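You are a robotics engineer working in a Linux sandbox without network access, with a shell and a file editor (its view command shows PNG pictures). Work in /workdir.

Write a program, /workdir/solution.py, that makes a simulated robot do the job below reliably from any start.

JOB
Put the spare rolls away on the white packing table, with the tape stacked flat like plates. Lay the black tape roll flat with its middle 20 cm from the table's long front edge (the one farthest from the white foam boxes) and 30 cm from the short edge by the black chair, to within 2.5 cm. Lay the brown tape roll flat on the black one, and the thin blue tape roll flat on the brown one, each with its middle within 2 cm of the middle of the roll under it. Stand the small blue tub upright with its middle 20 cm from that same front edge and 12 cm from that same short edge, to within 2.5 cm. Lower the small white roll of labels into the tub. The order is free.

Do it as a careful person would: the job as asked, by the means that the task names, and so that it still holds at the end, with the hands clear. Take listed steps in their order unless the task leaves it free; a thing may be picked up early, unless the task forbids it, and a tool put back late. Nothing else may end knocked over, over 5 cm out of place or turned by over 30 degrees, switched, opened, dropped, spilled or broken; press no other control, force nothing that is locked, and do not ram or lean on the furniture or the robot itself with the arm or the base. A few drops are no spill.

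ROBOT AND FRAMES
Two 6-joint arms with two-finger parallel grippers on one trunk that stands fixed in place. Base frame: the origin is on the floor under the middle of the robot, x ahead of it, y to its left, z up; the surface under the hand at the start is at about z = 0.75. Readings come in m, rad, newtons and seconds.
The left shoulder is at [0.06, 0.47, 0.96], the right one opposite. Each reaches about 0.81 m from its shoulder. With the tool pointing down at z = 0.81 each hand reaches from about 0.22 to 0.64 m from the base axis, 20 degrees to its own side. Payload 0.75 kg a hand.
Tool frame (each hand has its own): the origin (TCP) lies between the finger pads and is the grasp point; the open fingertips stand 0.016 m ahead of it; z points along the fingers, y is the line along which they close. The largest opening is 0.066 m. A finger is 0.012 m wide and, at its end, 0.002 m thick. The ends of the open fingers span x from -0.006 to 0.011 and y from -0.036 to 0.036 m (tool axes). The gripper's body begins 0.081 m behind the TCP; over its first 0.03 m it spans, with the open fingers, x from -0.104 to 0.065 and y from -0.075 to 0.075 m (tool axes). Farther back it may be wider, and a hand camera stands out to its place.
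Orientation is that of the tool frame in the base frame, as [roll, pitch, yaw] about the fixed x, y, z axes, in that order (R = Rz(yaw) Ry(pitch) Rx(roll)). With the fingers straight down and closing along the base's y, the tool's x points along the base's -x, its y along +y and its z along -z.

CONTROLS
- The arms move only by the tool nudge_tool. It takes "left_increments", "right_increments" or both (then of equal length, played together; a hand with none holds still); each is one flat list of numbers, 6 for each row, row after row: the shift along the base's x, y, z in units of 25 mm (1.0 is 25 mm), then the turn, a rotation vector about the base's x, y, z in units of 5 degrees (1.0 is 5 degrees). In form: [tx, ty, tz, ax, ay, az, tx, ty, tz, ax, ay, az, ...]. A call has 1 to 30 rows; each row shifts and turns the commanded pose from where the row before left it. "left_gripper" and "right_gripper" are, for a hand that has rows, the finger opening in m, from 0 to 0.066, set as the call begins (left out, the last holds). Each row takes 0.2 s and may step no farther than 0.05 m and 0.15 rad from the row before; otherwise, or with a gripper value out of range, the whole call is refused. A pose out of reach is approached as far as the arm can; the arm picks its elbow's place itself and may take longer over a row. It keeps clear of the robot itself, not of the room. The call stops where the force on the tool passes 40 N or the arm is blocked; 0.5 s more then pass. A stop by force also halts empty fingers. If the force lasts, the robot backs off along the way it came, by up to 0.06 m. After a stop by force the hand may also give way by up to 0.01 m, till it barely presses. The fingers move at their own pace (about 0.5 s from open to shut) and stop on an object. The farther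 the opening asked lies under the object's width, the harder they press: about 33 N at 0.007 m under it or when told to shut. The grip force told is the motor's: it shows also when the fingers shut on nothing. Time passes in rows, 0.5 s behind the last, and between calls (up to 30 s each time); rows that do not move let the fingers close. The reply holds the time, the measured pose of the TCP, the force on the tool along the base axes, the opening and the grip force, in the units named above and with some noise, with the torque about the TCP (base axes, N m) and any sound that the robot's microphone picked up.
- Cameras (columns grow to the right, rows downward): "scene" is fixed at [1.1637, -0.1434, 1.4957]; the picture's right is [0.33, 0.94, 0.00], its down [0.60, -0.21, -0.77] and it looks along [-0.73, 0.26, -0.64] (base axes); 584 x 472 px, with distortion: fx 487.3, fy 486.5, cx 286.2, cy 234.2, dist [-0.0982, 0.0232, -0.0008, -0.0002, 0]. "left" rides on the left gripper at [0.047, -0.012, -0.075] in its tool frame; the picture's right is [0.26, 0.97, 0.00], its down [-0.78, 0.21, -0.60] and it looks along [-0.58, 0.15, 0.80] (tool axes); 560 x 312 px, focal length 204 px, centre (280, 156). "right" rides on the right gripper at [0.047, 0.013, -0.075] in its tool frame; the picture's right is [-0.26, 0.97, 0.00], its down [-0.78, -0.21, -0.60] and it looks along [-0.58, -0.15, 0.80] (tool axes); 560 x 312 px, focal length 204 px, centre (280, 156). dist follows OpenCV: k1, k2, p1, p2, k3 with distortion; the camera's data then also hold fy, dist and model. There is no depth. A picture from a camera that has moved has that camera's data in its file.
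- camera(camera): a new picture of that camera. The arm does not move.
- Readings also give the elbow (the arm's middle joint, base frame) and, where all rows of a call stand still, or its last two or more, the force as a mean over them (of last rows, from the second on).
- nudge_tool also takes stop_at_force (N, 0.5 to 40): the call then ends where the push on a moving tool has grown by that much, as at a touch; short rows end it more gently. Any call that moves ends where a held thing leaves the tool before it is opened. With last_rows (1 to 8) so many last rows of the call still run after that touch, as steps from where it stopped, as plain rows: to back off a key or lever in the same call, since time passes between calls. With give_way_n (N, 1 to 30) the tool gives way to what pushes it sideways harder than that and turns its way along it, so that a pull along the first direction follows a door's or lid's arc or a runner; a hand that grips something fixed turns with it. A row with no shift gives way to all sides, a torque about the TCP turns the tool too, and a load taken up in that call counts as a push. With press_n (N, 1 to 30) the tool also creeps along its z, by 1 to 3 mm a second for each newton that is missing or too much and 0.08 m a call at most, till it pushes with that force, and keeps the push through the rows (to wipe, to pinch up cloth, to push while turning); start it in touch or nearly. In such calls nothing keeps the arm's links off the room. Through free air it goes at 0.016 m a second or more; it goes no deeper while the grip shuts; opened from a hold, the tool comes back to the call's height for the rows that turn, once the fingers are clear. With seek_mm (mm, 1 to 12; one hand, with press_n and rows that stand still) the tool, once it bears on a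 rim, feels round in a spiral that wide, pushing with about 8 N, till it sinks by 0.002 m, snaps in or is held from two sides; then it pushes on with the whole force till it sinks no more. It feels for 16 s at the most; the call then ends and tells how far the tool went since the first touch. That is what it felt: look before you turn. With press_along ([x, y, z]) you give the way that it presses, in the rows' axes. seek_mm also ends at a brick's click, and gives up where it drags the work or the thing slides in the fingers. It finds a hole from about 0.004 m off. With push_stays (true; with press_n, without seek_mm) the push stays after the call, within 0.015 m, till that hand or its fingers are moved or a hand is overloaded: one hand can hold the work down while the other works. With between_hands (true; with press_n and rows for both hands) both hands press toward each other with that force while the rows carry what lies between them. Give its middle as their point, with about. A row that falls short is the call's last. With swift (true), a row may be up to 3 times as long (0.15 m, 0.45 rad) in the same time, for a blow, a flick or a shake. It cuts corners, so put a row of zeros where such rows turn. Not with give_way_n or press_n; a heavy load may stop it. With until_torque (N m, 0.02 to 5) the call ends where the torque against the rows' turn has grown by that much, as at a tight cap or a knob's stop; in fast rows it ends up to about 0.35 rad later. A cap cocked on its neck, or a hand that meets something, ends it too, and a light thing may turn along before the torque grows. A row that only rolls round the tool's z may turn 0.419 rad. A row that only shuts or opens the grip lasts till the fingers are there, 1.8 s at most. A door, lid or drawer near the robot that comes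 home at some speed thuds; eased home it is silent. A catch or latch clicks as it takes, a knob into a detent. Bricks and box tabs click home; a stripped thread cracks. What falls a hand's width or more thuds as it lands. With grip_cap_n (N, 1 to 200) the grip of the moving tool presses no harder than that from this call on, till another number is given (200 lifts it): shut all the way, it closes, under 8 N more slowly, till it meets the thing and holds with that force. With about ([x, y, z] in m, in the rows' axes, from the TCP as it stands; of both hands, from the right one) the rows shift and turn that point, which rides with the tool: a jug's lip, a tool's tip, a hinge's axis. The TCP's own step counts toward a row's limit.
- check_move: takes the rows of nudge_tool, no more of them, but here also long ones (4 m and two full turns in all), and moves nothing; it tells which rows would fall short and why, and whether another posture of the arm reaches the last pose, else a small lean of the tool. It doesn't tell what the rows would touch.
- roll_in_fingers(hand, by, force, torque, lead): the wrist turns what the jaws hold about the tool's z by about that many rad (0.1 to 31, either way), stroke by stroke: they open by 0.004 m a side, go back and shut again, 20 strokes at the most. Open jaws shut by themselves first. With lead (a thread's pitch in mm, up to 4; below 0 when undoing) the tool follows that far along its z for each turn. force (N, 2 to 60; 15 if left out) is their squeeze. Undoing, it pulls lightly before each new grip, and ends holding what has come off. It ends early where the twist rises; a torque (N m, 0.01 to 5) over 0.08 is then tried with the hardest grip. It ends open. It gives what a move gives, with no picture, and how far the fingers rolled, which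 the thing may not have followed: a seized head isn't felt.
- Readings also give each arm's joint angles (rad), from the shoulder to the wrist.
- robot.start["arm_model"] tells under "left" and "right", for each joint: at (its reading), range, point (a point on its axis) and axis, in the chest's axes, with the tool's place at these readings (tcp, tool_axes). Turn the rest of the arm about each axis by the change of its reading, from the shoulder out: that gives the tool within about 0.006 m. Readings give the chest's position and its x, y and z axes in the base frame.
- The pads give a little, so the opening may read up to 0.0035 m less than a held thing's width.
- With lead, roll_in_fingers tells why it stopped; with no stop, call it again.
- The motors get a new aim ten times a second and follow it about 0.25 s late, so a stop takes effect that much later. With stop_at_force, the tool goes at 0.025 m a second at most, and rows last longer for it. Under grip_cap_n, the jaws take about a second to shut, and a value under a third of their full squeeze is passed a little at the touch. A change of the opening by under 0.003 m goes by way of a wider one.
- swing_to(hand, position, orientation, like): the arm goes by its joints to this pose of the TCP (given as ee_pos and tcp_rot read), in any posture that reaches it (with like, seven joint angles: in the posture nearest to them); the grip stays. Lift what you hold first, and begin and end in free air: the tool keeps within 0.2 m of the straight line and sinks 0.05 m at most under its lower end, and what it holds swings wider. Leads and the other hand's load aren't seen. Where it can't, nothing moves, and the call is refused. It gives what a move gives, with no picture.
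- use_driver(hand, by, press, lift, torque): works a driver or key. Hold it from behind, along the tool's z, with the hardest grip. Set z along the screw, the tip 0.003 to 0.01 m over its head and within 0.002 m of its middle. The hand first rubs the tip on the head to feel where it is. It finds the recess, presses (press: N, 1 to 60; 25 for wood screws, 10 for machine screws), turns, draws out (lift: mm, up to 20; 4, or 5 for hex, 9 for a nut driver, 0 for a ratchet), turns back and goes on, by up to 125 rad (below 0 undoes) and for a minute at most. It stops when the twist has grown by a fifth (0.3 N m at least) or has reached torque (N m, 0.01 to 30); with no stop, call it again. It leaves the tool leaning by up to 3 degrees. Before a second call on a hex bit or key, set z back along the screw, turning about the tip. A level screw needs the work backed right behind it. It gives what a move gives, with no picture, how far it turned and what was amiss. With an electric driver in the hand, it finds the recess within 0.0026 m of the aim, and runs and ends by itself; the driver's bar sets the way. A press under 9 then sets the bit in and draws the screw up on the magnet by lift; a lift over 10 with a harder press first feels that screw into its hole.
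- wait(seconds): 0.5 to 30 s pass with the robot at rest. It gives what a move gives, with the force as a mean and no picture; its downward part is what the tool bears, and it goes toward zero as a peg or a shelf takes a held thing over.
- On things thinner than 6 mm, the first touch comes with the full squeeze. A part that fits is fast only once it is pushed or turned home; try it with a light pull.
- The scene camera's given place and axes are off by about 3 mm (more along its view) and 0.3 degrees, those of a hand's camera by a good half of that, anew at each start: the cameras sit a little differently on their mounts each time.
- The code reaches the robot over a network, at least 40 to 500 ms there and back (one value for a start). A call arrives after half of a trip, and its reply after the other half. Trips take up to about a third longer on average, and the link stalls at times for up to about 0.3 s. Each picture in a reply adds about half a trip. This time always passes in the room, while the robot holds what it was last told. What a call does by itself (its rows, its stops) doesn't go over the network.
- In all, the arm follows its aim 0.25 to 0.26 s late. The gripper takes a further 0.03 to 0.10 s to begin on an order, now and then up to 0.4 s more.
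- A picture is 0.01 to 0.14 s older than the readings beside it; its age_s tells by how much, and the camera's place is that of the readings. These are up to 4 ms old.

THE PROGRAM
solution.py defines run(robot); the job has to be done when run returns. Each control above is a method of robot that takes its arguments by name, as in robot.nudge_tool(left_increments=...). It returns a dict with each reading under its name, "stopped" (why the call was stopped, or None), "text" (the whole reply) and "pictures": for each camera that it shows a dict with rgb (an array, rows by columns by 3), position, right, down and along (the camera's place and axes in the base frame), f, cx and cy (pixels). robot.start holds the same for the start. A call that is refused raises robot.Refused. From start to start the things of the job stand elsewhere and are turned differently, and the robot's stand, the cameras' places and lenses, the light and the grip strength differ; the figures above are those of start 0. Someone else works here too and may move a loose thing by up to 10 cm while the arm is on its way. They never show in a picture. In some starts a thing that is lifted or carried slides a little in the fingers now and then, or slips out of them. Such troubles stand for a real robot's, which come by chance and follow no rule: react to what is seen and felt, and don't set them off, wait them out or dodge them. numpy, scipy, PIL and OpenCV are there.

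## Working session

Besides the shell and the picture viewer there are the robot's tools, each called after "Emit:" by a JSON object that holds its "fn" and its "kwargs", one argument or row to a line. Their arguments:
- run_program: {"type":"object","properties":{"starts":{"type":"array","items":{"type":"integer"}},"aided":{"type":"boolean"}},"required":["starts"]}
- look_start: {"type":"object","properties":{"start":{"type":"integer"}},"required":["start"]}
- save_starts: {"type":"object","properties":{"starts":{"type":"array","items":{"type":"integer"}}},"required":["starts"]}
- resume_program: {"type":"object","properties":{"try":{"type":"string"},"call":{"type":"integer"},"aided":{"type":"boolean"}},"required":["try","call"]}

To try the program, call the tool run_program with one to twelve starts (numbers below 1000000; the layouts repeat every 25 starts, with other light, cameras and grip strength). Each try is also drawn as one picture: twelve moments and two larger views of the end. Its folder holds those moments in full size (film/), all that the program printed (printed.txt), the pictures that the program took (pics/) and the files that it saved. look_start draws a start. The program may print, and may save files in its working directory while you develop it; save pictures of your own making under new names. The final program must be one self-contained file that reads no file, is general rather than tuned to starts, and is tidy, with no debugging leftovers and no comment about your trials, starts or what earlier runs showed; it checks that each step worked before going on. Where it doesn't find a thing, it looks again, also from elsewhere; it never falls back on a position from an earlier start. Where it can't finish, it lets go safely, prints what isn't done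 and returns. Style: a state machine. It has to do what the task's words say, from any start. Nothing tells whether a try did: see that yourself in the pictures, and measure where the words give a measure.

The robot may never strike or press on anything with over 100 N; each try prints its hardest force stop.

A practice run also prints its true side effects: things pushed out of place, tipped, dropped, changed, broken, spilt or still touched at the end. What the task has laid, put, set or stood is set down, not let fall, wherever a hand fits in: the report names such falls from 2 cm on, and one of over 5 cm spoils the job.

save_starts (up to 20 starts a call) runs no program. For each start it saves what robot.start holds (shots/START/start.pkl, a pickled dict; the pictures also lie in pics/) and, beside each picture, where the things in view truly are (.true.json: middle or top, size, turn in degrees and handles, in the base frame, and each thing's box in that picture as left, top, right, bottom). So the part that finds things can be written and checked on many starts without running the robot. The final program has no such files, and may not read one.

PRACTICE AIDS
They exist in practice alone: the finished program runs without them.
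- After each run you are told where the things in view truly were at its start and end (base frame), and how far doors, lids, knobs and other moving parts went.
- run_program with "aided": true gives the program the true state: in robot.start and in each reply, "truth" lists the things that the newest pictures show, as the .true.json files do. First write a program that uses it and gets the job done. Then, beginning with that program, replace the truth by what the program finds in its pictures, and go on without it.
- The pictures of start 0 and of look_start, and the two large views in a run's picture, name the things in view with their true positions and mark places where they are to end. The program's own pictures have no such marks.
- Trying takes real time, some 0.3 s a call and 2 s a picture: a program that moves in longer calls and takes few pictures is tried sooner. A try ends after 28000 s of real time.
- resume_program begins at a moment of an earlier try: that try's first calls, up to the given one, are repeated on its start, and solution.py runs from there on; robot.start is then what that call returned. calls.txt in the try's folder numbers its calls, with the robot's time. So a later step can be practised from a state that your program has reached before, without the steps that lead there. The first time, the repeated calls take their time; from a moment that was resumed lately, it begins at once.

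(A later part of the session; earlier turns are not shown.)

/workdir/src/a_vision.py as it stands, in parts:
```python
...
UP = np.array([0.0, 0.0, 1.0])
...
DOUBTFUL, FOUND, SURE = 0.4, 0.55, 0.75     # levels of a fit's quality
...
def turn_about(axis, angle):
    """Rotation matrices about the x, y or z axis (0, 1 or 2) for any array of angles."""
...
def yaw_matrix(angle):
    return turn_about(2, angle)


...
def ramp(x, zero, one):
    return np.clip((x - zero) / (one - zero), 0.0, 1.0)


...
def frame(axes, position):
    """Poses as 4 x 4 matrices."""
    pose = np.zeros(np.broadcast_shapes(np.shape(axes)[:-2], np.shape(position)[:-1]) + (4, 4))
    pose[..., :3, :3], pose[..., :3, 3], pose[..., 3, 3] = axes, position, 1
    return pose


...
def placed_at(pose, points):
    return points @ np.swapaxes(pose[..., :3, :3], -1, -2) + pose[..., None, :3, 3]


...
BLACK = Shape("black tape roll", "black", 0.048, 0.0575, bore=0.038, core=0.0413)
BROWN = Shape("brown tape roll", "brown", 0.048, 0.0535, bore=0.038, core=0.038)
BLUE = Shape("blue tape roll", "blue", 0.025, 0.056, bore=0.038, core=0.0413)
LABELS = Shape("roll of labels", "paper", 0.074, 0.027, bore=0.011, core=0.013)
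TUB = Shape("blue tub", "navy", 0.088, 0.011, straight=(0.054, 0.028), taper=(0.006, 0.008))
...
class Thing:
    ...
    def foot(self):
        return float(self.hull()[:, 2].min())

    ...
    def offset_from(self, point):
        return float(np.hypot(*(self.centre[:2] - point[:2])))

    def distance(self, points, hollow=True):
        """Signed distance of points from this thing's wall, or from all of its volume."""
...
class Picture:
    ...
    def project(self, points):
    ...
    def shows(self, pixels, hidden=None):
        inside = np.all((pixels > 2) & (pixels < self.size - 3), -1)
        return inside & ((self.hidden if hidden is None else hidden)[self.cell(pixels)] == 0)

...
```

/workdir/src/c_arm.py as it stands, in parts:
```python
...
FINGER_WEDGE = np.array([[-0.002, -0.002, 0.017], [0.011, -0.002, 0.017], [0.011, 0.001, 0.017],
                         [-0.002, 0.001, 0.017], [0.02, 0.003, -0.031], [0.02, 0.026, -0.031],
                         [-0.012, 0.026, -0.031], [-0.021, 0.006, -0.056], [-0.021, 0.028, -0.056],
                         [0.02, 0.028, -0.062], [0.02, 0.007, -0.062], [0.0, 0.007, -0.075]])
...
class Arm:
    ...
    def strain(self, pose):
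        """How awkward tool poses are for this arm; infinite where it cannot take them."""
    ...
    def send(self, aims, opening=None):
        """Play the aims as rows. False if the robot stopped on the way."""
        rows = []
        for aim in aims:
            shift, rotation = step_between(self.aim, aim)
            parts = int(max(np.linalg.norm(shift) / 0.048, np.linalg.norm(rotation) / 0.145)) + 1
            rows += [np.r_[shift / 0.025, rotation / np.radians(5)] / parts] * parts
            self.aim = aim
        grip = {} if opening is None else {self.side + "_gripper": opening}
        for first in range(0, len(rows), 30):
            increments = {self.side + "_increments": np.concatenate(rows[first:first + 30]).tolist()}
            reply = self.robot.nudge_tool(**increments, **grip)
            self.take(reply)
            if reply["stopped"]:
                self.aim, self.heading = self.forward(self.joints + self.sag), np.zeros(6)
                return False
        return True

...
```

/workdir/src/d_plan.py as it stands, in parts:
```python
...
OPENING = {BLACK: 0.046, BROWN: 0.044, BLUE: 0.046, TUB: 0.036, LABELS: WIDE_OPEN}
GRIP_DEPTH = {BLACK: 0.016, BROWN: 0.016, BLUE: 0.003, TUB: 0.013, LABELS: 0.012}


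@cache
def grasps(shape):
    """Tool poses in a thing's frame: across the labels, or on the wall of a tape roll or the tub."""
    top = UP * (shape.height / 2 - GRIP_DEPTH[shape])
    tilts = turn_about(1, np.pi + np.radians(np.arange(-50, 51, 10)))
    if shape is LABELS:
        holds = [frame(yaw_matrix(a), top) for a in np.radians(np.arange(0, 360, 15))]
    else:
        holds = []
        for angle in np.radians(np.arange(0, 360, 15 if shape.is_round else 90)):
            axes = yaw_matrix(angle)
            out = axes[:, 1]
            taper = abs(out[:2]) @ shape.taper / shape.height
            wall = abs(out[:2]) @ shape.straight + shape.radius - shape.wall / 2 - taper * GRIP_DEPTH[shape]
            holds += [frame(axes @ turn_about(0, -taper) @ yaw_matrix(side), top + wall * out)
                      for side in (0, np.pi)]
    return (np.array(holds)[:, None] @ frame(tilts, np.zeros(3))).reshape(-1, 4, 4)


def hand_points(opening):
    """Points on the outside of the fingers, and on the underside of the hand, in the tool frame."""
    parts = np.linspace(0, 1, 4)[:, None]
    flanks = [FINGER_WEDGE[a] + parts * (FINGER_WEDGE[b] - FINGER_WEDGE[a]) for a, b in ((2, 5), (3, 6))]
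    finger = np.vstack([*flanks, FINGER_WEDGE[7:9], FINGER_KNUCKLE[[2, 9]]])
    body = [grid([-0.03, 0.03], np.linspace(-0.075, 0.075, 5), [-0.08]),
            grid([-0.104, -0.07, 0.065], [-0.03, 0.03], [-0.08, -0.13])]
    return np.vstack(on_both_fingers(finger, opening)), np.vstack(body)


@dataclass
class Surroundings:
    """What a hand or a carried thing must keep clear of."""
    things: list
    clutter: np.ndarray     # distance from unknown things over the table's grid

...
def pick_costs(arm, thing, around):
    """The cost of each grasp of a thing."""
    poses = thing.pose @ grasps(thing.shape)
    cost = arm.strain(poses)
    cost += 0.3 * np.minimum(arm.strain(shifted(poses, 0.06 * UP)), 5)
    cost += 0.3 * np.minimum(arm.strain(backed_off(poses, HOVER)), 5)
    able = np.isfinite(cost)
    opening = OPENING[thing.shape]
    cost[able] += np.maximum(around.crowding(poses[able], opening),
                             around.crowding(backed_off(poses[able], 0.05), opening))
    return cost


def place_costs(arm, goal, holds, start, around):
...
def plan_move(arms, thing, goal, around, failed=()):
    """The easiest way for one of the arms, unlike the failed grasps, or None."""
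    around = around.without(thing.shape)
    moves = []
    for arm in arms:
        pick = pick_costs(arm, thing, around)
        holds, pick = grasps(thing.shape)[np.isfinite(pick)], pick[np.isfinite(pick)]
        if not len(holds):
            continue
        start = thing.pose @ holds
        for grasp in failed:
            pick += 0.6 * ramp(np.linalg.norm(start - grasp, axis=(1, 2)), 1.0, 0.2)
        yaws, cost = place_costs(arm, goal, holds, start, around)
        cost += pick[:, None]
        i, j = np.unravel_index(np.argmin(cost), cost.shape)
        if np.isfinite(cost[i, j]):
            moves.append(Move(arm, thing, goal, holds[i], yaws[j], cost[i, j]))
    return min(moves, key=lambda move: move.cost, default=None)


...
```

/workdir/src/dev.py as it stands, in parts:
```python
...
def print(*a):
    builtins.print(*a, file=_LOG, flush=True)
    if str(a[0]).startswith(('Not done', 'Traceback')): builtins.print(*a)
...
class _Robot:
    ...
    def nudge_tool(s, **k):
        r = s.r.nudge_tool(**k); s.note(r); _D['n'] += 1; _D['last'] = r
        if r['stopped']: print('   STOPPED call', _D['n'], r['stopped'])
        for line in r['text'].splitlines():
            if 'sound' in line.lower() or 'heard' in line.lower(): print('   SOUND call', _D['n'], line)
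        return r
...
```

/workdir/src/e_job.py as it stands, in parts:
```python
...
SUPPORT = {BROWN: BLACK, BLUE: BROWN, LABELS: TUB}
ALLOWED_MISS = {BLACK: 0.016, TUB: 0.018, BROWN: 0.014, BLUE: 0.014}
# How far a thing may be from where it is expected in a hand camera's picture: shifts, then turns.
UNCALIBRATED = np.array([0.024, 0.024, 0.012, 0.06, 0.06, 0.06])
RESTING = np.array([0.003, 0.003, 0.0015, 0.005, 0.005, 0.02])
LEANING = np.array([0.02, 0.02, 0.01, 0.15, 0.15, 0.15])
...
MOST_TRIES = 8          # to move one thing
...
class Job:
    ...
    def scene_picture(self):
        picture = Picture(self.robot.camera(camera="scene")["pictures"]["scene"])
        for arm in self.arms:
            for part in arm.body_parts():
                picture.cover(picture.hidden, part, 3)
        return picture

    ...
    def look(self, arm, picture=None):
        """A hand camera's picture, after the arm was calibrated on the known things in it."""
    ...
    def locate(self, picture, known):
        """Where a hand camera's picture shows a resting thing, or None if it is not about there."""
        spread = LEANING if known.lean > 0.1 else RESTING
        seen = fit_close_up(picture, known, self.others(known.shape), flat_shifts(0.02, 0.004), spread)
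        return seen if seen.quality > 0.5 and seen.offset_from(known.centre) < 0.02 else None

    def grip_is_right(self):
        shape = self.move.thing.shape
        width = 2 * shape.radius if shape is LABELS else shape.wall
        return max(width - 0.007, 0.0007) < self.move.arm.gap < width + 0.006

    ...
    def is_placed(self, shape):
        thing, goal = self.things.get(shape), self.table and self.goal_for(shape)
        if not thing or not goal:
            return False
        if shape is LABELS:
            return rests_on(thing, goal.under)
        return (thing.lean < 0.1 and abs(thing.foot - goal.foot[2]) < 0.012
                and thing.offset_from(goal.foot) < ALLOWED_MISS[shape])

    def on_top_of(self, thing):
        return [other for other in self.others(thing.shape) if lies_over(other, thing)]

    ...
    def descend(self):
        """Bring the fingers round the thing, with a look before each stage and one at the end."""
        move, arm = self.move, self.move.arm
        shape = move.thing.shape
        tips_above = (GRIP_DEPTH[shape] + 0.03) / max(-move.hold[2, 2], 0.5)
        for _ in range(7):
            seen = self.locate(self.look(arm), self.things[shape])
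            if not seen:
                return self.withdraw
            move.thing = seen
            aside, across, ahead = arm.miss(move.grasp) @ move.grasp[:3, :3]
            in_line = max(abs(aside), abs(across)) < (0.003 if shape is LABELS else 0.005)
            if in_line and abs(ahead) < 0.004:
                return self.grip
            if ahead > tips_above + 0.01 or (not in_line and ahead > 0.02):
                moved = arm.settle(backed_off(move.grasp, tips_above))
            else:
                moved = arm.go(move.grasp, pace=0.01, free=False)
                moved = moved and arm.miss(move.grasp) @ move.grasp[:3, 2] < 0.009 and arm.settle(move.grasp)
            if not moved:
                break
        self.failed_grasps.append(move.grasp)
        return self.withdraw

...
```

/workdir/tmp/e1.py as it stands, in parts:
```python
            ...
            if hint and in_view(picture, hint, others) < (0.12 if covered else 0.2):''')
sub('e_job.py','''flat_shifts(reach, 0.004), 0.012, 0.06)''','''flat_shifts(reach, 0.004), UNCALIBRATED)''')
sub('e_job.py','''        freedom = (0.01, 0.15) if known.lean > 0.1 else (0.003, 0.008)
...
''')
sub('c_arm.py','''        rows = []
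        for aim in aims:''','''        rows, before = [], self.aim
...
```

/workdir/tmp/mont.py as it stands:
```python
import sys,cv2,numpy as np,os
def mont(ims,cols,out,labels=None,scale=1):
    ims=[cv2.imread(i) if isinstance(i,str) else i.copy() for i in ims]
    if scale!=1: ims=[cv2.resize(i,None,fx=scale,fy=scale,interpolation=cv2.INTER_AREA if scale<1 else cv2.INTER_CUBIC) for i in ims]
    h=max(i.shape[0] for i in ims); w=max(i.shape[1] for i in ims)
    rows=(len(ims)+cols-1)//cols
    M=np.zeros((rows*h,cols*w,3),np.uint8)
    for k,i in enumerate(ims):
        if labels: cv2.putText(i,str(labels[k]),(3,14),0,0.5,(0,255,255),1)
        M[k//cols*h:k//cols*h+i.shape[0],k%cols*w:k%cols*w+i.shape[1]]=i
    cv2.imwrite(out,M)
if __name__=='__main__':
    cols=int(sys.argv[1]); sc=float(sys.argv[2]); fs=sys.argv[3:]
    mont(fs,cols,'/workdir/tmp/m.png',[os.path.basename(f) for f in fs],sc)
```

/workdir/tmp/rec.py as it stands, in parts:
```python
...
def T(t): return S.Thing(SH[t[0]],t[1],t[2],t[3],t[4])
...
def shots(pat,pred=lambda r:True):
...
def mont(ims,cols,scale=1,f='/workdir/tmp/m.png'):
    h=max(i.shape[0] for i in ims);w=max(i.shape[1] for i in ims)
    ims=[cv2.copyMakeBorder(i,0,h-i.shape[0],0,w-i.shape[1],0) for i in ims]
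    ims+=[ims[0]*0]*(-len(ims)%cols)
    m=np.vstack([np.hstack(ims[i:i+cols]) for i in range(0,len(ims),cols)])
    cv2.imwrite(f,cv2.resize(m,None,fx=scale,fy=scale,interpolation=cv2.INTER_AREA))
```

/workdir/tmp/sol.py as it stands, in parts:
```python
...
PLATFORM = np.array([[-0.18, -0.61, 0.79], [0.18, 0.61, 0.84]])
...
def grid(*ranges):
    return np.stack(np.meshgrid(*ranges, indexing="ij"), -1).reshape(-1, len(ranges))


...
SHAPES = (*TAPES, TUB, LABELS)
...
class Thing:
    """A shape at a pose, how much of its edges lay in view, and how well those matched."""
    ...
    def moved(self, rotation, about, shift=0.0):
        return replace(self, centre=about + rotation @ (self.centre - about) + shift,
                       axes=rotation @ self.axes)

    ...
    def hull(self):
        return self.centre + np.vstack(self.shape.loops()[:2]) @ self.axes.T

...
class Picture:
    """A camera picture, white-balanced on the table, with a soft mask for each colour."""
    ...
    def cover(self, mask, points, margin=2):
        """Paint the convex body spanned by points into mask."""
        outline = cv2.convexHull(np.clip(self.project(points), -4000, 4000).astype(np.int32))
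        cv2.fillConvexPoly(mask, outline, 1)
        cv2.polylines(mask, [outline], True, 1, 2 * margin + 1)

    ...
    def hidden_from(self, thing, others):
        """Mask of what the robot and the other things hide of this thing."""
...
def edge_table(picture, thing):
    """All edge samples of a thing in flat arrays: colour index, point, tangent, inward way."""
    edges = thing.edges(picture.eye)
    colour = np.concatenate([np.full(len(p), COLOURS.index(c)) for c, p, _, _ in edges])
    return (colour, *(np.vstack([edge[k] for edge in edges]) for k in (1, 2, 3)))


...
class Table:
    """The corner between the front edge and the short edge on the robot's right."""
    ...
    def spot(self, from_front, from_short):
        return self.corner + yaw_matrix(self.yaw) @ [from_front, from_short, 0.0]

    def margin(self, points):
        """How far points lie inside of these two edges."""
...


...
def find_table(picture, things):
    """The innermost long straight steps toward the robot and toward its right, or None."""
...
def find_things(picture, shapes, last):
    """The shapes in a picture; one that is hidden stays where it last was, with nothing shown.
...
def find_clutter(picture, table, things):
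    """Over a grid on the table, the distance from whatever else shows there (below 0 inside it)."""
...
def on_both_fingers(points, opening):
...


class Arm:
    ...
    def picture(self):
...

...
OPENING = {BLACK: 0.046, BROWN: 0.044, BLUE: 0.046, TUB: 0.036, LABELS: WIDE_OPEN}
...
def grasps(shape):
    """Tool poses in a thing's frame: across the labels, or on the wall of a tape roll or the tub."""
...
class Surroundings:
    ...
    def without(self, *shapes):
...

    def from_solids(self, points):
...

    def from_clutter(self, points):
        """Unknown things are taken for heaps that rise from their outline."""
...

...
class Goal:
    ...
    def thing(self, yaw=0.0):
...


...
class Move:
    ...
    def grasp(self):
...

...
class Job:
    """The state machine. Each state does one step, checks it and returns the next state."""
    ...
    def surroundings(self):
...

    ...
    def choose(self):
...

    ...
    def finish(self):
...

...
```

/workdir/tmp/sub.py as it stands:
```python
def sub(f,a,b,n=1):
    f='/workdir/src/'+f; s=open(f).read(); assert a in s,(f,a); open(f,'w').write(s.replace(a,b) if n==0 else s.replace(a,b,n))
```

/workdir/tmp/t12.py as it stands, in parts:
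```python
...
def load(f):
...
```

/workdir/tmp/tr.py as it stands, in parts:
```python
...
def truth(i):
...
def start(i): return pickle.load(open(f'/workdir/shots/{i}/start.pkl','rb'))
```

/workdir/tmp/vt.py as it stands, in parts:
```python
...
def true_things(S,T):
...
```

View /workdir/tmp/m.png

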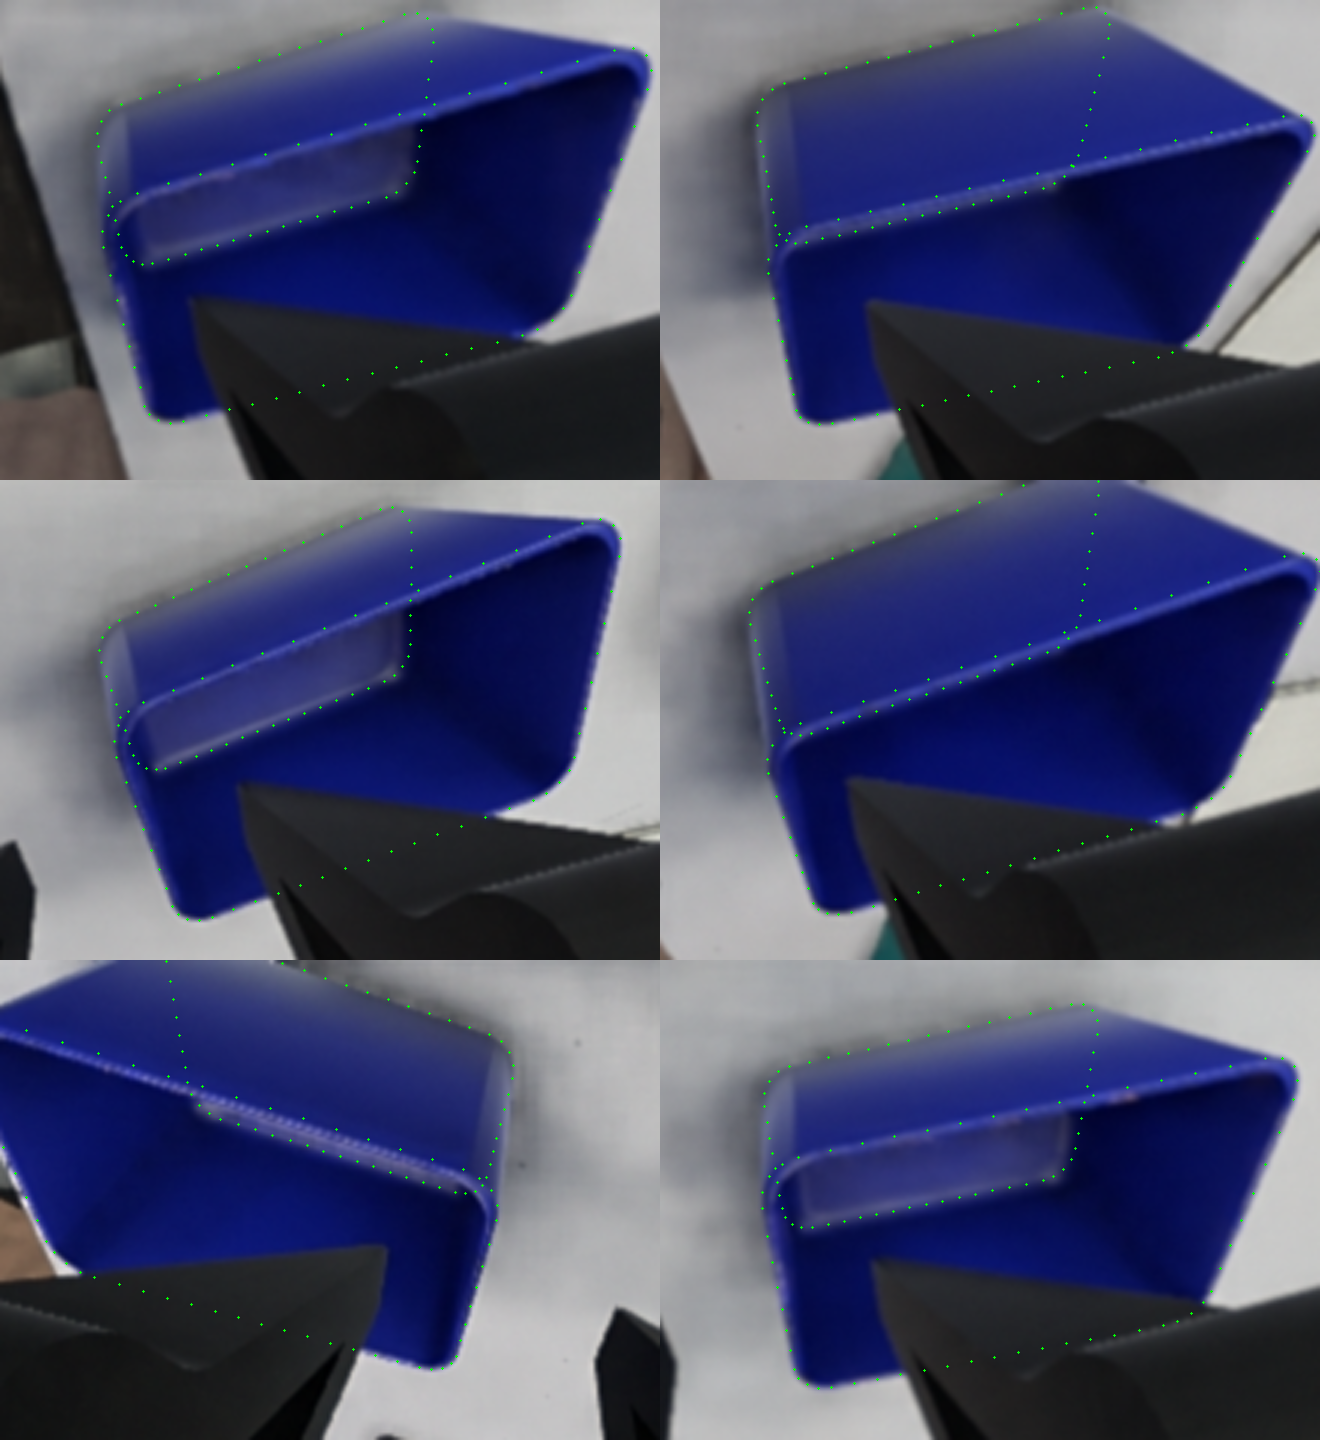

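```bash
cd /workdir/tmp && cat t8.py | head -40; cat tr.py
```

```text
from vt import *
import sol as S, time, pickle, os
E=[]
C=pickle.load(open('found.pkl','rb')) if os.path.exists('found.pkl') else {}
for i in range(33):
    pic=S.Picture(start(i)['pictures']['scene']); T=truth(i); TT=true_things(S,T)
    pic.cover(pic.hidden,S.grid(*S.PLATFORM.T))
    if i not in C:
        F=S.find_things(pic,{}); C[i]={sh.name:(t.centre,t.axes) for sh,t in F.items()}
    F={sh:S.Thing(sh,*C[i][sh.name]) for sh in S.SHAPES}
    tab=S.find_table(pic,F.values())
    d={sh:F[sh].centre-TT[sh].centre for sh in F}; m=np.median(list(d.values()),0)
    c=np.array(T['front packing table strip']['top'])+[-0.135,-0.607,0]
    e=(tab.spot(.2,.2)-c-[.2,.2,0]-m)[:2]*1000 if tab else None; E.append(e)
    sp=np.arange(0.05,0.45,0.002); hid=pic.hidden.copy()
    for t in F.values(): pic.cover(hid,t.hull())
    st=S.edge_steps(pic,hid,tab.yaw,0,sp,np.arange(-0.2,0.9,0.01)); sh=np.nansum(S.ramp(st,.03,.11),1)/(np.isfinite(st).sum(1)+8)
    k=int((c[0]+m[0]-0.05)/0.002)
    print(f'{i:2}',e,tab and round(np.degrees(tab.yaw),2),' '.join(f'{v*100:2.0f}' for v in sh[k-14:k+20]), pic.eye.round(1))
pickle.dump(C,open('found.pkl','wb'))
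print(np.mean([e for e in E if e is not None],0))
import json,pickle,numpy as np
def truth(i):
    T={}
    for c in ['scene','left','right']:
        for t in json.load(open(f'/workdir/shots/{i}/pics/000_{c}.true.json'))['things']: T.setdefault(t['name'],t)
    return T
def start(i): return pickle.load(open(f'/workdir/shots/{i}/start.pkl','rb'))
```

```bash
cd /workdir/tmp && cat > t16.py <<'E'
from vt import *
import sol as S, pickle
C=pickle.load(open('found.pkl','rb')); R=[]
for i in range(33):
    pic=S.Picture(start(i)['pictures']['scene']); T=truth(i); TT=true_things(S,T)
    pic.cover(pic.hidden,S.grid(*S.PLATFORM.T))
    F={sh:S.Thing(sh,*C[i][sh.name]) for sh in S.SHAPES}
    tab=S.find_table(pic,F.values())
    m=np.median([F[sh].centre-TT[sh].centre for sh in (S.BLACK,S.BROWN,S.LABELS)],0)
    c=np.array(T['front packing table strip']['top'])+[-0.135,-0.607,0]
    if not tab: print(i,None); continue
    e=(tab.spot(.2,.2)-c-[.2,.2,0]-m)[:2]*1000; d=pic.eye-c
    R.append((*e,np.degrees(np.arctan2(d[2],d[0])),np.degrees(np.arctan2(d[2],d[1])),np.degrees(tab.yaw),*(m[:2]*1000)))
R=np.array(R); np.set_printoptions(suppress=True,precision=1,linewidth=200); print(R[np.argsort(R[:,2])]); print(R.mean(0),R.std(0))
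E
python t16.py
```

```text
[[  3.3  -1.2  38.6  73.8   0.1  -6.2  11.4]
 [  7.5  -0.1  40.9 109.3   0.6  -1.8  -0.3]
 [  5.6   0.8  40.9  78.8   0.1  -0.2   5.6]
 [  9.1  -0.6  43.1  51.3   0.2  -2.5  -2.6]
 [  5.4   0.   45.1  92.5   0.4 -12.3   0.2]
 [  7.8  -5.2  45.8  29.4   0.    2.1  -3.9]
 [  6.2  -1.   48.5  32.4   0.    5.6   3.3]
 [  6.9   2.   50.1  95.9   0.2   0.8  -0.5]
 [  7.1   0.4  50.5  56.9   0.    9.4   1. ]
 [  7.4   1.5  51.8  70.3  -0.1   3.6   7.8]
 [  6.3   0.4  52.  105.4  -0.2   7.9  -1. ]
 [  7.8   1.9  53.   32.6   0.1  -5.6   8.6]
 [  6.   -1.6  53.5  93.1   0.2   0.1   0.8]
 [  8.2  -0.   53.7  92.    0.   -2.6  -9.2]
 [  4.9  -0.2  54.4  83.5  -0.1  -6.   -0.8]
 [  6.9   1.3  55.8  94.5   0.1   2.1  -9.5]
 [  3.7  -5.1  56.  111.2  -0.2   1.5   5.1]
 [  5.5   0.6  56.1 110.4  -0.2   2.8  -2.1]
 [  5.    0.5  57.2  36.5  -0.1  -1.3  -6.8]
 [  4.8  -1.4  58.6  95.3  -0.1   1.6   2.2]
 [  7.7   1.   59.3  43.9   0.1   1.3   8.5]
 [  5.3  -0.3  60.2  82.3  -0.2   4.6  -5.9]
 [  5.8  -1.8  61.   35.    0.1 -10.7 -20.8]
 [  7.8  -1.3  61.8  84.    0.1   6.3   3.7]
 [  5.1   0.6  62.  106.   -0.1   0.7  -7.6]
 [  6.9   0.6  63.7  88.    0.    0.2  -1. ]
 [  4.7  -0.8  64.7  84.1  -0.4   0.5   2.2]
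 [  8.9  -0.   69.8 115.2  -0.1   1.2  -7.8]
 [  7.3   0.1  75.2  39.5   0.2   6.6  -3.7]
 [ -1.6   7.   76.3  27.6  -0.4   2.3   0.6]
 [  6.9  -3.1  85.8  28.3   0.   -3.9  -6.7]
 [  9.4   0.1  92.9  24.9   0.2   2.3   8.1]
 [  1.7  -0.5  97.7  29.1  -0.4   1.1   0.3]]
[ 6.1 -0.2 58.7 70.7  0.   0.3 -0.6] [ 2.2  2.1 13.8 30.3  0.2  4.7  6.5]
```

```bash
cd /workdir/tmp && cat > t17.py <<'E'
from rec import *
ims=[]
for r,job in shots('008_start10[148]',lambda r:r['cam']!='scene' and r['state']=='descend' and r['move'][1][0] in('roll of labels','brown tape roll')):
    arm=job.move.arm
    if not arm.nsight: continue
    p=arm.picture(); k=job.things[job.move.thing.shape]; err=k.centre-r['truth'][k.shape.name]['centre']
    if np.linalg.norm(err)>.02: continue
    line=S.grid([0.18+err[0]],np.arange(-.3,.3,.02),[.75]); u=p.project(line); ok=p.shows(u)
    if ok.sum()<7 or len(ims)>=4: continue
    im=cv2.resize(np.clip(p.tone[:,:,::-1]*190,0,255).astype(np.uint8),None,fx=1.3,fy=1.3)
    for d,c in ((0,(0,255,0)),(.006,(0,0,255))):
        for q in p.project(line+[d,0,0]): cv2.circle(im,tuple(int(v) for v in np.clip((q+.5)*1.3,-99,9999)),1,c,-1)
    ims.append(im)
mont(ims,2,1)
E
python t17.py
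```

```text
(no output)
```

View /workdir/tmp/m.png

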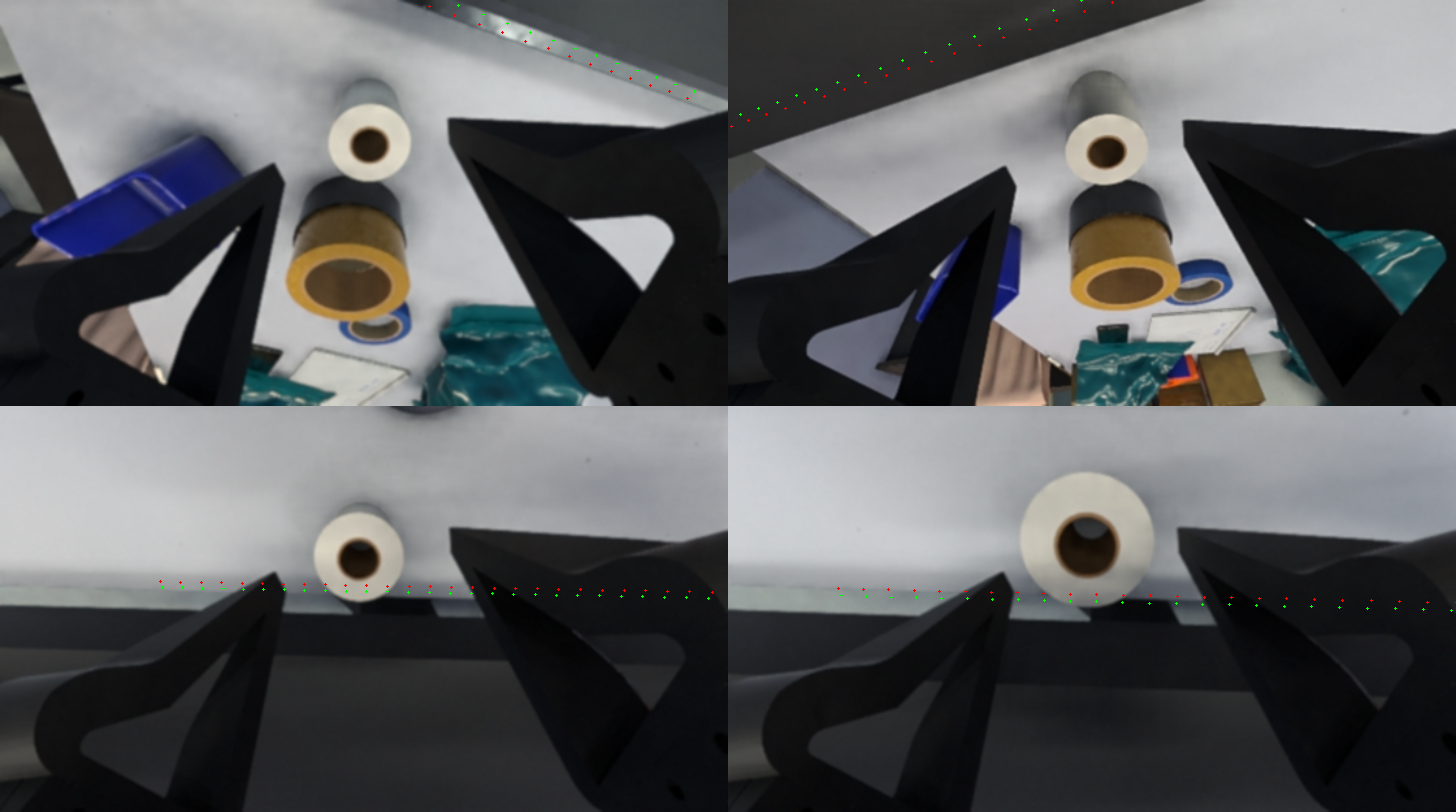

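View /workdir/start0/pics/000_scene.png

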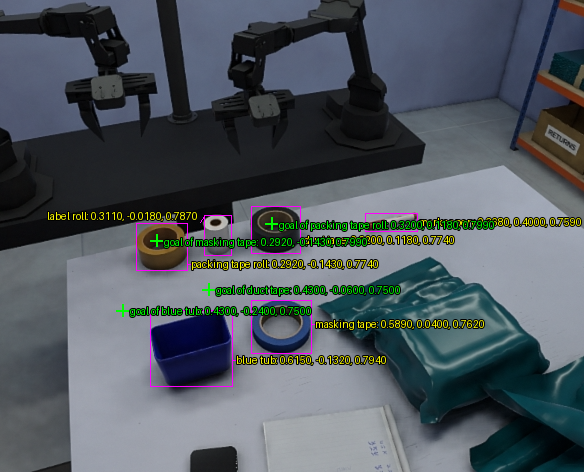

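```bash
cd /workdir && ls start0 start0/pics; python -c "
import json
for t in json.load(open('shots/0/pics/000_scene.true.json'))['things']:
    if 'strip' in t['name']: print(t)
print([k for k in json.load(open('shots/0/pics/000_scene.true.json'))])"
```

```text
start0:
pics

start0/pics:
000_left.json
000_left.png
000_right.json
000_right.png
000_scene.json
000_scene.png
{'name': 'front packing table strip', 'top': [0.365, 0.247, 0.75], 'size': [1.14, 0.23], 'yaw': -90.0}
['time_s', 'things']
```

```bash
cd /workdir && awk '/#6[0-9] /,/#13[0-9] /' runs/008_start100/log.txt | sed -n '/4.46/,/labels right/p' | cut -c1-210 | sed -e 's/ tl0//g; s/ l0//g'
```

```text
    blue tub right final cost 4.46 tilt 50 [691.6 -66.9 794. ] [ 444.1 -232.8  750. ]
110s #72 approach
     go#76 miss [3.9 1.4 3.1] F [2.4 2.  4.4] gap 36.2 
     find#77 brown q0.86 s0.79 [ 7.   5.1 -0. ] | blue q0.92 s1.00 [5.1 4.1 0.5] | navy q0.91 s1.00 [ 5.4  4.8 -0. ] | paper q0.82 s1.00 [ 8.1  4.8 -0. ] []
122s #77 descend
     calib ['navy 0.86 2'] [-0.4 -0.4  0.1  0.1  0.3  3.2] [9.8 4.2]
     locate#78 navy q0.84 s0.72 [ 7.1  5.9 -0.2] [ 1.5  0.8 -0.2]
     go#79 miss [ 1.4 -1.2 -0.4] F [-14.  -10.3   4.3] gap 36.2 
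     calib ['navy 0.86 2'] [-0.4 -0.4  0.   0.1  0.3  3.3] [9.2 4.5]
     locate#80 navy q0.80 s0.74 [ 6.7  5.5 -0.1] [ 1.1  0.3 -0.1]
     go#81 miss [-2.2  0.8 -2.4] F [-18.9 -13.3   6.7] gap 36.1 contact?
     go#82 miss [-2.5  0.8 -2.3] F [-12.7  -8.2   6.8] gap 36.0 
     go#83 miss [-1.8  0.7 -1.8] F [-8.1 -6.9  6. ] gap 36.0 
     go#84 miss [ 0.5  0.7 -1.4] F [19.6 15.3 -3.2] gap 36.0 
     calib ['navy 0.85 3'] [-0.4 -0.4  0.1  0.1  0.3  3.3] [9.6 4.7]
     locate#85 navy q0.86 s0.75 [5.9 4.3 0.6] tl2 [-1.7 -0.9  1.6]
128s #85 grip
130s #86 lift
     go#87 miss [ 2.3  2.6 15.3] F [ 3.8  2.1 -9.7] gap 2.1 
     hold#88 True [0.71, 0.88, 0.88, 0.66] navy q0.88 s0.46 l3 [ 6.8  4.9 -0.7] tl3 [-26.6 -60.7  24.1] [40.8 -3.5] gap 2.1
131s #88 carry
     go#89 miss [-6.1 -1.7 -5.6] F [ 8.8  9.7 -8.6] gap 2.1 
136s #89 align
     hold#90 True [0.9] navy q0.90 s0.44 l2 [ 8.6  5.6 -0.4] tl2 [-27.3 -59.8  24.9] [40.9 -4. ] gap 2.1
     find#91 brown q0.87 s0.81 [ 7.   5.2 -0. ] | blue q0.92 s1.00 [5.1 4.1 0.5] | paper q0.83 s1.00 [ 8.1  4.7 -0. ] []
     go#92 miss [ 0.9 -1.4 -0.7] F [-4.2 -7.   3.1] gap 2.1 
137s #92 lower
     go#93 miss [-0.2 -0.9  0.3] F [-5.7 -6.6  3.6] gap 2.1 contact?
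     go#94 miss [ 0.6  0.8 -0.6] F [0.7 3.5 6.7] gap 2.1 contact?
     go#95 miss [ 0.3  0.8 -5.4] F [-0.9  2.9 14.9] gap 2.1 contact?
140s #95 check_rest
140s #95 release
141s #96 withdraw
     go#97 miss [-0.1  0.9 -0.4] F [-0.2 -1.  -8.7] gap 36.3 
142s #97 survey
     go#98 miss [-0.3 -3.3 -0.2] F [ 0.7  0.4 -6.8] gap 36.3 
     go#100 miss [-0.6  1.4  3.3] F [-2.4  7.4 -7. ] gap 36.3 
     find#101 black q0.85 s0.21 [ 5.9  4.5 -0. ] | brown q0.86 s0.81 [ 7.   5.1 -0. ] | blue q0.93 s1.00 [5.1 4.1 0.5] | navy q0.96 s1.00 [ 5.7  6.9 -0. ] | paper q0.85 s1.00 [ 8.
151s #101 choose
    roll of labels right final cost 0.20 tilt 0 [319.1 -13.3 787. ] [ 454.7 -229.1  754. ]
```

```bash
cd /workdir/tmp && cat > t18.py <<'E'
from rec import *
from scipy.spatial import Delaunay
def dense(P):
    g=S.grid(*[np.arange(a,b+.001,.001) for a,b in zip(P.min(0),P.max(0))]); return g[Delaunay(P).find_simplex(g)>=0]
D=np.vstack([dense(S.FINGER_WEDGE),dense(S.FINGER_KNUCKLE)])
for sh in S.SHAPES:
    G=S.grasps(sh).reshape(-1,11,4,4); t=S.Thing(sh,np.zeros(3))
    for h in ([0] if sh.is_round else [0,2]):
        pts=np.vstack(S.on_both_fingers(D,S.OPENING[sh]))
        print(sh.name,h,'open',np.array([t.distance(S.placed_at(g,pts)).min() for g in G[h]])*1000)
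        pts=np.vstack(S.on_both_fingers(D[D[:,2]<-0.0],sh.wall+.004 if sh is not S.LABELS else .058))
        print(sh.name,h,'shut',np.array([t.distance(S.placed_at(g,pts)).min() for g in G[h]])*1000)
E
python t18.py
```

```text
black tape roll 0 open [-8.2 -3.6  0.2  4.   7.   9.1  7.9  6.8  4.9 -0.4 -4.5]
black tape roll 0 shut [-9.7 -7.5 -4.9 -2.9 -1.3 -0.6 -0.5 -0.2 -1.6 -4.4 -7.2]
brown tape roll 0 open [-7.7 -3.5  0.6  4.6  7.7 10.   8.8  7.6  5.4 -0.2 -4.5]
brown tape roll 0 shut [-7.7 -7.5 -4.9 -2.9 -1.3 -0.6 -0.5 -0.2 -1.6 -4.4 -7.2]
blue tape roll 0 open [-0.4  3.3  6.8  8.5 10.   9.8  8.6  7.4  6.4  5.6  4.7]
blue tape roll 0 shut [-4.  -2.4 -1.8 -0.7 -0.7 -0.6  0.2  1.5  1.3  0.6 -0.4]
blue tub 0 open [ 5.6 13.2 15.1 15.1 15.1 15.1 15.1 15.1 15.1 15.1 11.2]
blue tub 0 shut [2. 2. 2. 2. 2. 2. 2. 2. 2. 2. 2.]
blue tub 2 open [-0.9  1.   6.7 12.  15.  15.  15.  15.  12.1  5.9 -0. ]
blue tub 2 shut [-1.  -0.1  2.   2.   2.   2.   2.   2.   2.   2.  -0.8]
roll of labels 0 open [4.6 4.1 4.  4.  4.  4.  4.  4.2 4.7 5.1 5.2]
roll of labels 0 shut [2. 2. 2. 2. 2. 2. 2. 2. 2. 2. 2.]
```

```bash
cd /workdir/tmp && cat > e3.py <<'E'
from sub import sub
s=open('/workdir/src/d_plan.py').read()
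i,j=s.index('GRIP_DEPTH = '),s.index('def hand_points')
s=s[:i]+'''GRIP_DEPTH = {BLACK: 0.016, BROWN: 0.016, BLUE: 0.003, TUB: 0.013, LABELS: 0.012}
SHALLOW_GRIP = 0.003


def upright_holds(shape, depth):
    """Poses in a thing's frame: across the labels, or on the wall of a tape roll or the tub."""
    top = UP * (shape.height / 2 - depth)
    if shape is LABELS:
        return [frame(yaw_matrix(angle), top) for angle in np.radians(np.arange(0, 360, 15))]
    holds = []
    for axes in yaw_matrix(np.radians(np.arange(0, 360, 15 if shape.is_round else 90))):
        out = axes[:, 1]
        taper = abs(out[:2]) @ shape.taper / shape.height
        wall = abs(out[:2]) @ shape.straight + shape.radius - shape.wall / 2 - taper * depth
        holds += [frame(axes @ turn_about(0, -taper) @ yaw_matrix(side), top + wall * out)
                  for side in (0, np.pi)]
    return holds


@cache
def grasps(shape):
    """Tool poses in a thing's frame, with a cost for a shallow grip and for little room at its wall."""
    tilts = frame(turn_about(1, np.pi + np.radians(np.arange(-50, 51, 10))), np.zeros(3))
    corners = FINGER_WEDGE[:7]
    finger = np.vstack([corners + part * (corner - corners) for corner in corners for part in (0.25, 0.5)])
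    fingers = np.vstack(on_both_fingers(finger, OPENING[shape]))
    holds, costs = [], []
    for depth in sorted({GRIP_DEPTH[shape], SHALLOW_GRIP}):
        poses = (np.array(upright_holds(shape, depth))[:, None] @ tilts).reshape(-1, 4, 4)
        room = Thing(shape, np.zeros(3)).distance(placed_at(poses, fingers)).min(-1)
        cost = 40 * (GRIP_DEPTH[shape] - depth) + 3 * ramp(room, 0.008, 0.0) ** 2 * (shape is not LABELS)
        holds.append(poses[room > 0])
        costs.append(cost[room > 0])
    return np.concatenate(holds), np.concatenate(costs)


'''+s[j:]
open('/workdir/src/d_plan.py','w').write(s)
sub('d_plan.py','''    """The cost of each grasp of a thing."""
    poses = thing.pose @ grasps(thing.shape)
    cost = arm.strain(poses)
''','''    """The grasps of a thing that the arm can take, and their costs."""
    holds, cost = grasps(thing.shape)
    poses = thing.pose @ holds
    cost = cost + arm.strain(poses)
''')
sub('d_plan.py','''0.05), opening))
    return cost
''','''0.05), opening))
    best = np.argsort(cost)[:min(np.isfinite(cost).sum(), 300)]
    return holds[best], cost[best]
''')
sub('d_plan.py','''        pick = pick_costs(arm, thing, around)
        holds, pick = grasps(thing.shape)[np.isfinite(pick)], pick[np.isfinite(pick)]
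''','''        holds, pick = pick_costs(arm, thing, around)
''')
sub('e_job.py','''RESTING = np.array([0.003, 0.003, 0.0015, 0.005, 0.005, 0.02])''','''RESTING = np.array([0.003, 0.003, 0.002, 0.015, 0.015, 0.02])''')
sub('e_job.py','''        return seen if seen.quality > 0.5 and''','''        return seen if seen.quality > DOUBTFUL and''')
sub('e_job.py','''< self.move.arm.gap < width + 0.006''','''< self.move.arm.gap < width + 0.011''')
sub('e_job.py','''        tips_above = (GRIP_DEPTH[shape] + 0.03) / max(-move.hold[2, 2], 0.5)
        for _ in range(7):
            seen = self.locate(self.look(arm), self.things[shape])
            if not seen:
                return self.withdraw
            move.thing = seen
''','''        tips_above = (shape.height / 2 - move.hold[2, 3] + 0.03) / max(-move.hold[2, 2], 0.5)
        for _ in range(7):
            seen = self.locate(self.look(arm), self.things[shape])
            if not seen:
                break
            move.thing = seen
''')
sub('e_job.py','''ALLOWED_MISS = {BLACK: 0.016, TUB: 0.018, BROWN: 0.014, BLUE: 0.014}
''','''ALLOWED_MISS = {BLACK: 0.021, TUB: 0.021, BROWN: 0.017, BLUE: 0.017}
WANTED_MISS = 0.012     # a thing that is still free is set down anew if it is farther off
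''')
sub('e_job.py','''        return (thing.lean < 0.1 and abs(thing.foot - goal.foot[2]) < 0.012
                and thing.offset_from(goal.foot) < ALLOWED_MISS[shape])''','''        may_improve = self.tries[shape] < MOST_TRIES / 2 and not self.on_top_of(thing)
        return (thing.lean < 0.1 and abs(thing.foot - goal.foot[2]) < 0.012
                and thing.offset_from(goal.foot) < (WANTED_MISS if may_improve else ALLOWED_MISS[shape]))''')
sub('c_arm.py','''            reply = self.robot.nudge_tool(**increments, **grip)
''','''            reply = self.robot.nudge_tool(**increments, **grip)
''')
E
python e3.py && sh build.sh && python t14.py '008*' | grep -e navy -e paper; cat > t19.py <<'E'
# scene-camera errors relative to the rings' common error, survey shots
from rec import *
import sys,collections
E=collections.defaultdict(list)
for r,job in shots(sys.argv[1],lambda r:r['cam']=='scene' and r['state']=='survey' and r['things']):
    p=job.scene_picture(); F=S.find_things(p,S.SHAPES,job.things)
    d={s:(t.centre-r['truth'][s.name]['centre'])*1000 for s,t in F.items()}
    m=np.median([d[s] for s in d if s is not S.TUB],0)
    for s in S.SHAPES:
        if s not in F: print('missing',r['run'],r['n'],s.name)
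        else: E[s.colour].append((np.linalg.norm(d[s]-m),F[s].quality,F[s].shown))
        if s in F and np.linalg.norm(d[s]-m)>6: print(r['run'],r['n'],s.name,d[s]-m,round(F[s].quality,2))
for k,a in E.items():
    a=np.array(a); print(k,len(a),'err med/90/max',np.percentile(a[:,0],[50,90,100]),'q min/10/med',np.percentile(a[:,1],[0,10,50]).round(2).tolist(),'shown min',a[:,2].min().round(2))
E
time python t19.py '008*'
```

```text
('navy', 'at') 11 true min/10%/med 0.50 0.51 0.79 decoy max/med 0.47 0.10 move med/max 2.2 4.4
('navy', 'far') 12 true min/10%/med 0.48 0.69 0.91 decoy max/med 0.37 0.02 move med/max 2.3 5.1
('navy', 'mid') 11 true min/10%/med 0.71 0.78 0.84 decoy max/med 0.11 0.04 move med/max 2.0 2.6
('paper', 'at') 8 true min/10%/med 0.61 0.74 0.92 decoy max/med 0.10 0.03 move med/max 1.5 2.4
('paper', 'far') 9 true min/10%/med 0.80 0.86 0.93 decoy max/med 0.07 0.02 move med/max 2.6 6.5
('paper', 'mid') 8 true min/10%/med 0.78 0.88 0.94 decoy max/med 0.08 0.03 move med/max 1.4 2.4
008_start101 193 brown tape roll [ 1.4 -6.5  0. ] 0.63
black 52 err med/90/max [0.4 0.7 1.4] q min/10/med [0.8, 0.84, 0.89] shown min 0.21
brown 52 err med/90/max [0.5 1.1 6.6] q min/10/med [0.52, 0.75, 0.83] shown min 0.18
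blue 52 err med/90/max [1.1 1.5 2.5] q min/10/med [0.82, 0.9, 0.92] shown min 0.7
navy 52 err med/90/max [2.4 3.5 5.5] q min/10/med [0.73, 0.8, 0.9] shown min 0.7
paper 52 err med/90/max [0.8 1.5 1.7] q min/10/med [0.81, 0.85, 0.96] shown min 0.91
real	0m21.239s
user	0m21.248s
sys	0m0.169s
```

```bash
cd /workdir/tmp && cat t11.py
```

```text
# offline planning with the scene survey of the saved starts
from vt import *
import sol as S, time, sys
class R:
    def __init__(s,i): s.start=start(i)
    def camera(s,camera): return s.start
for i in [int(a) for a in sys.argv[1:]] or range(25):
    job=S.Job(R(i)); T=truth(i); TT=true_things(S,T); t0=time.time()
    pic=S.Picture(start(i)['pictures']['scene'])
    job.things=S.find_things(pic,S.SHAPES,{}); job.table=S.find_table(pic,job.things.values())
    pic=job.scene_picture(); job.clutter=S.find_clutter(pic,job.table,job.things.values())
    out=[' '.join(f'{t.quality:.2f}' for t in job.things.values())]
    for k in range(9):
        if job.choose()==job.finish: break
        m=job.move; g=m.grasp; p=m.place
        out.append(f"{m.thing.shape.colour}{'' if m.goal.final else '*ASIDE*'} {m.arm.side[0]} {m.cost:.1f} t{np.degrees(np.arccos(-g[2,2])):.0f}")
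        job.things[m.thing.shape]=S.replace(m.goal.thing(m.yaw),shown=1)
    job.finish()
    print(i,' | '.join(out),round(time.time()-t0,1))
```

```bash
cd /workdir/tmp && cat > t20.py <<'E'
from rec import *
ims=[]
last={}
for r,job in shots('008*',lambda r:r['cam']=='scene' and r['state']=='survey' and r['things']):
    p=job.scene_picture(); last[r['run']]=(r,job,p)
for run,(r,job,p) in last.items():
    F=S.find_things(p,S.SHAPES,job.things); b=F[S.BROWN]
    u,v=p.project(b.centre).astype(int); im=np.clip(p.tone[:,:,::-1]*190,0,255).astype(np.uint8)
    im=cv2.resize(im[v-55:v+55,u-55:u+55],None,fx=3,fy=3,interpolation=cv2.INTER_CUBIC)
    h=p.hidden_from(b,[t for t in F.values() if t is not b]); q=p.project(S.edge_table(p,b)[1])
    for x in q[p.shows(q,h)]: cv2.circle(im,tuple(int(c) for c in (x+.5-[u-55,v-55])*3),1,(0,255,0),-1)
    cv2.putText(im,f'{run[4:]} {b.quality:.2f}',(4,20),0,.6,(0,255,255),2); ims.append(im)
mont(ims,4)
E
python t20.py; cat > t21.py <<'E'
# offline planning with one thing displaced at random
from vt import *
import sol as S, time, sys, pickle
class R:
    def __init__(s,i): s.start=start(i)
    def camera(s,camera): return s.start
rng=np.random.default_rng(int(sys.argv[1]))
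for i in range(25):
    job=S.Job(R(i)); T=truth(i); TT=true_things(S,T); t0=time.time()
    pic=S.Picture(start(i)['pictures']['scene']); c=np.array(T['front packing table strip']['top'])+[-0.13,-0.607,0]
    job.things={s:S.replace(t,shown=1.) for s,t in TT.items()}; job.table=S.Table(c,0.)
    pic=job.scene_picture(); job.clutter=S.find_clutter(pic,job.table,job.things.values())
    victim=S.SHAPES[rng.integers(5)]; out=[]; done=False
    for k in range(14):
        if job.choose()==job.finish: break
        m=job.move
        if m.thing.shape is victim and not done:
            done=True
            for _ in range(50):
                a=rng.uniform(0,6.3); t=m.thing.moved(S.yaw_matrix(rng.uniform(-.3,.3)),m.thing.centre,rng.uniform(.06,.1)*np.array([np.cos(a),np.sin(a),0]))
                if job.table.margin(t.hull()).min()>0 and job.surroundings().without(victim).from_solids(t.hull()).min()>.01 and job.surroundings().from_clutter(t.hull()).min()>0: break
            job.things[victim]=t; out.append(f'MOVED {victim.colour} {t.centre[:2].round(2).tolist()}'); continue
        if done and (m.cost>1.5 or not m.goal.final): out.append(f"{m.thing.shape.colour}{'' if m.goal.final else '*ASIDE*'} {m.arm.side[0]} {m.cost:.1f} t{np.degrees(np.arccos(-m.grasp[2,2])):.0f}")
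        job.things[m.thing.shape]=S.replace(m.goal.thing(m.yaw),shown=1)
    print(i,' | '.join(out),round(time.time()-t0,1)); job.finish()
E
python t21.py 0 > a.txt & python t21.py 1 > b.txt; wait; cat a.txt b.txt | grep -e '|' -e Not
```

```text
1 MOVED navy [0.67, -0.16] | navy r 1.9 t30 1.1
4 MOVED blue [0.67, 0.12] | blue l 2.9 t40 1.1
8 MOVED navy [0.57, -0.02] | navy r 1.8 t30 0.8
Not done: the blue tub is not in its place.
Not done: the roll of labels is not in its place.
21 MOVED navy [0.63, 0.09] | navy l 1.9 t30 1.1
Not done: the blue tape roll is not in its place.
24 MOVED brown [0.29, -0.11] | paper r 5.0 t20 1.1
Not done: the blue tape roll is not in its place.
11 MOVED paper [0.26, 0.19] | paper r 5.6 t30 0.9
20 MOVED navy [0.71, -0.12] | navy r 5.4 t50 0.8
24 MOVED navy [0.57, -0.06] | paper r 5.0 t20 1.1
```

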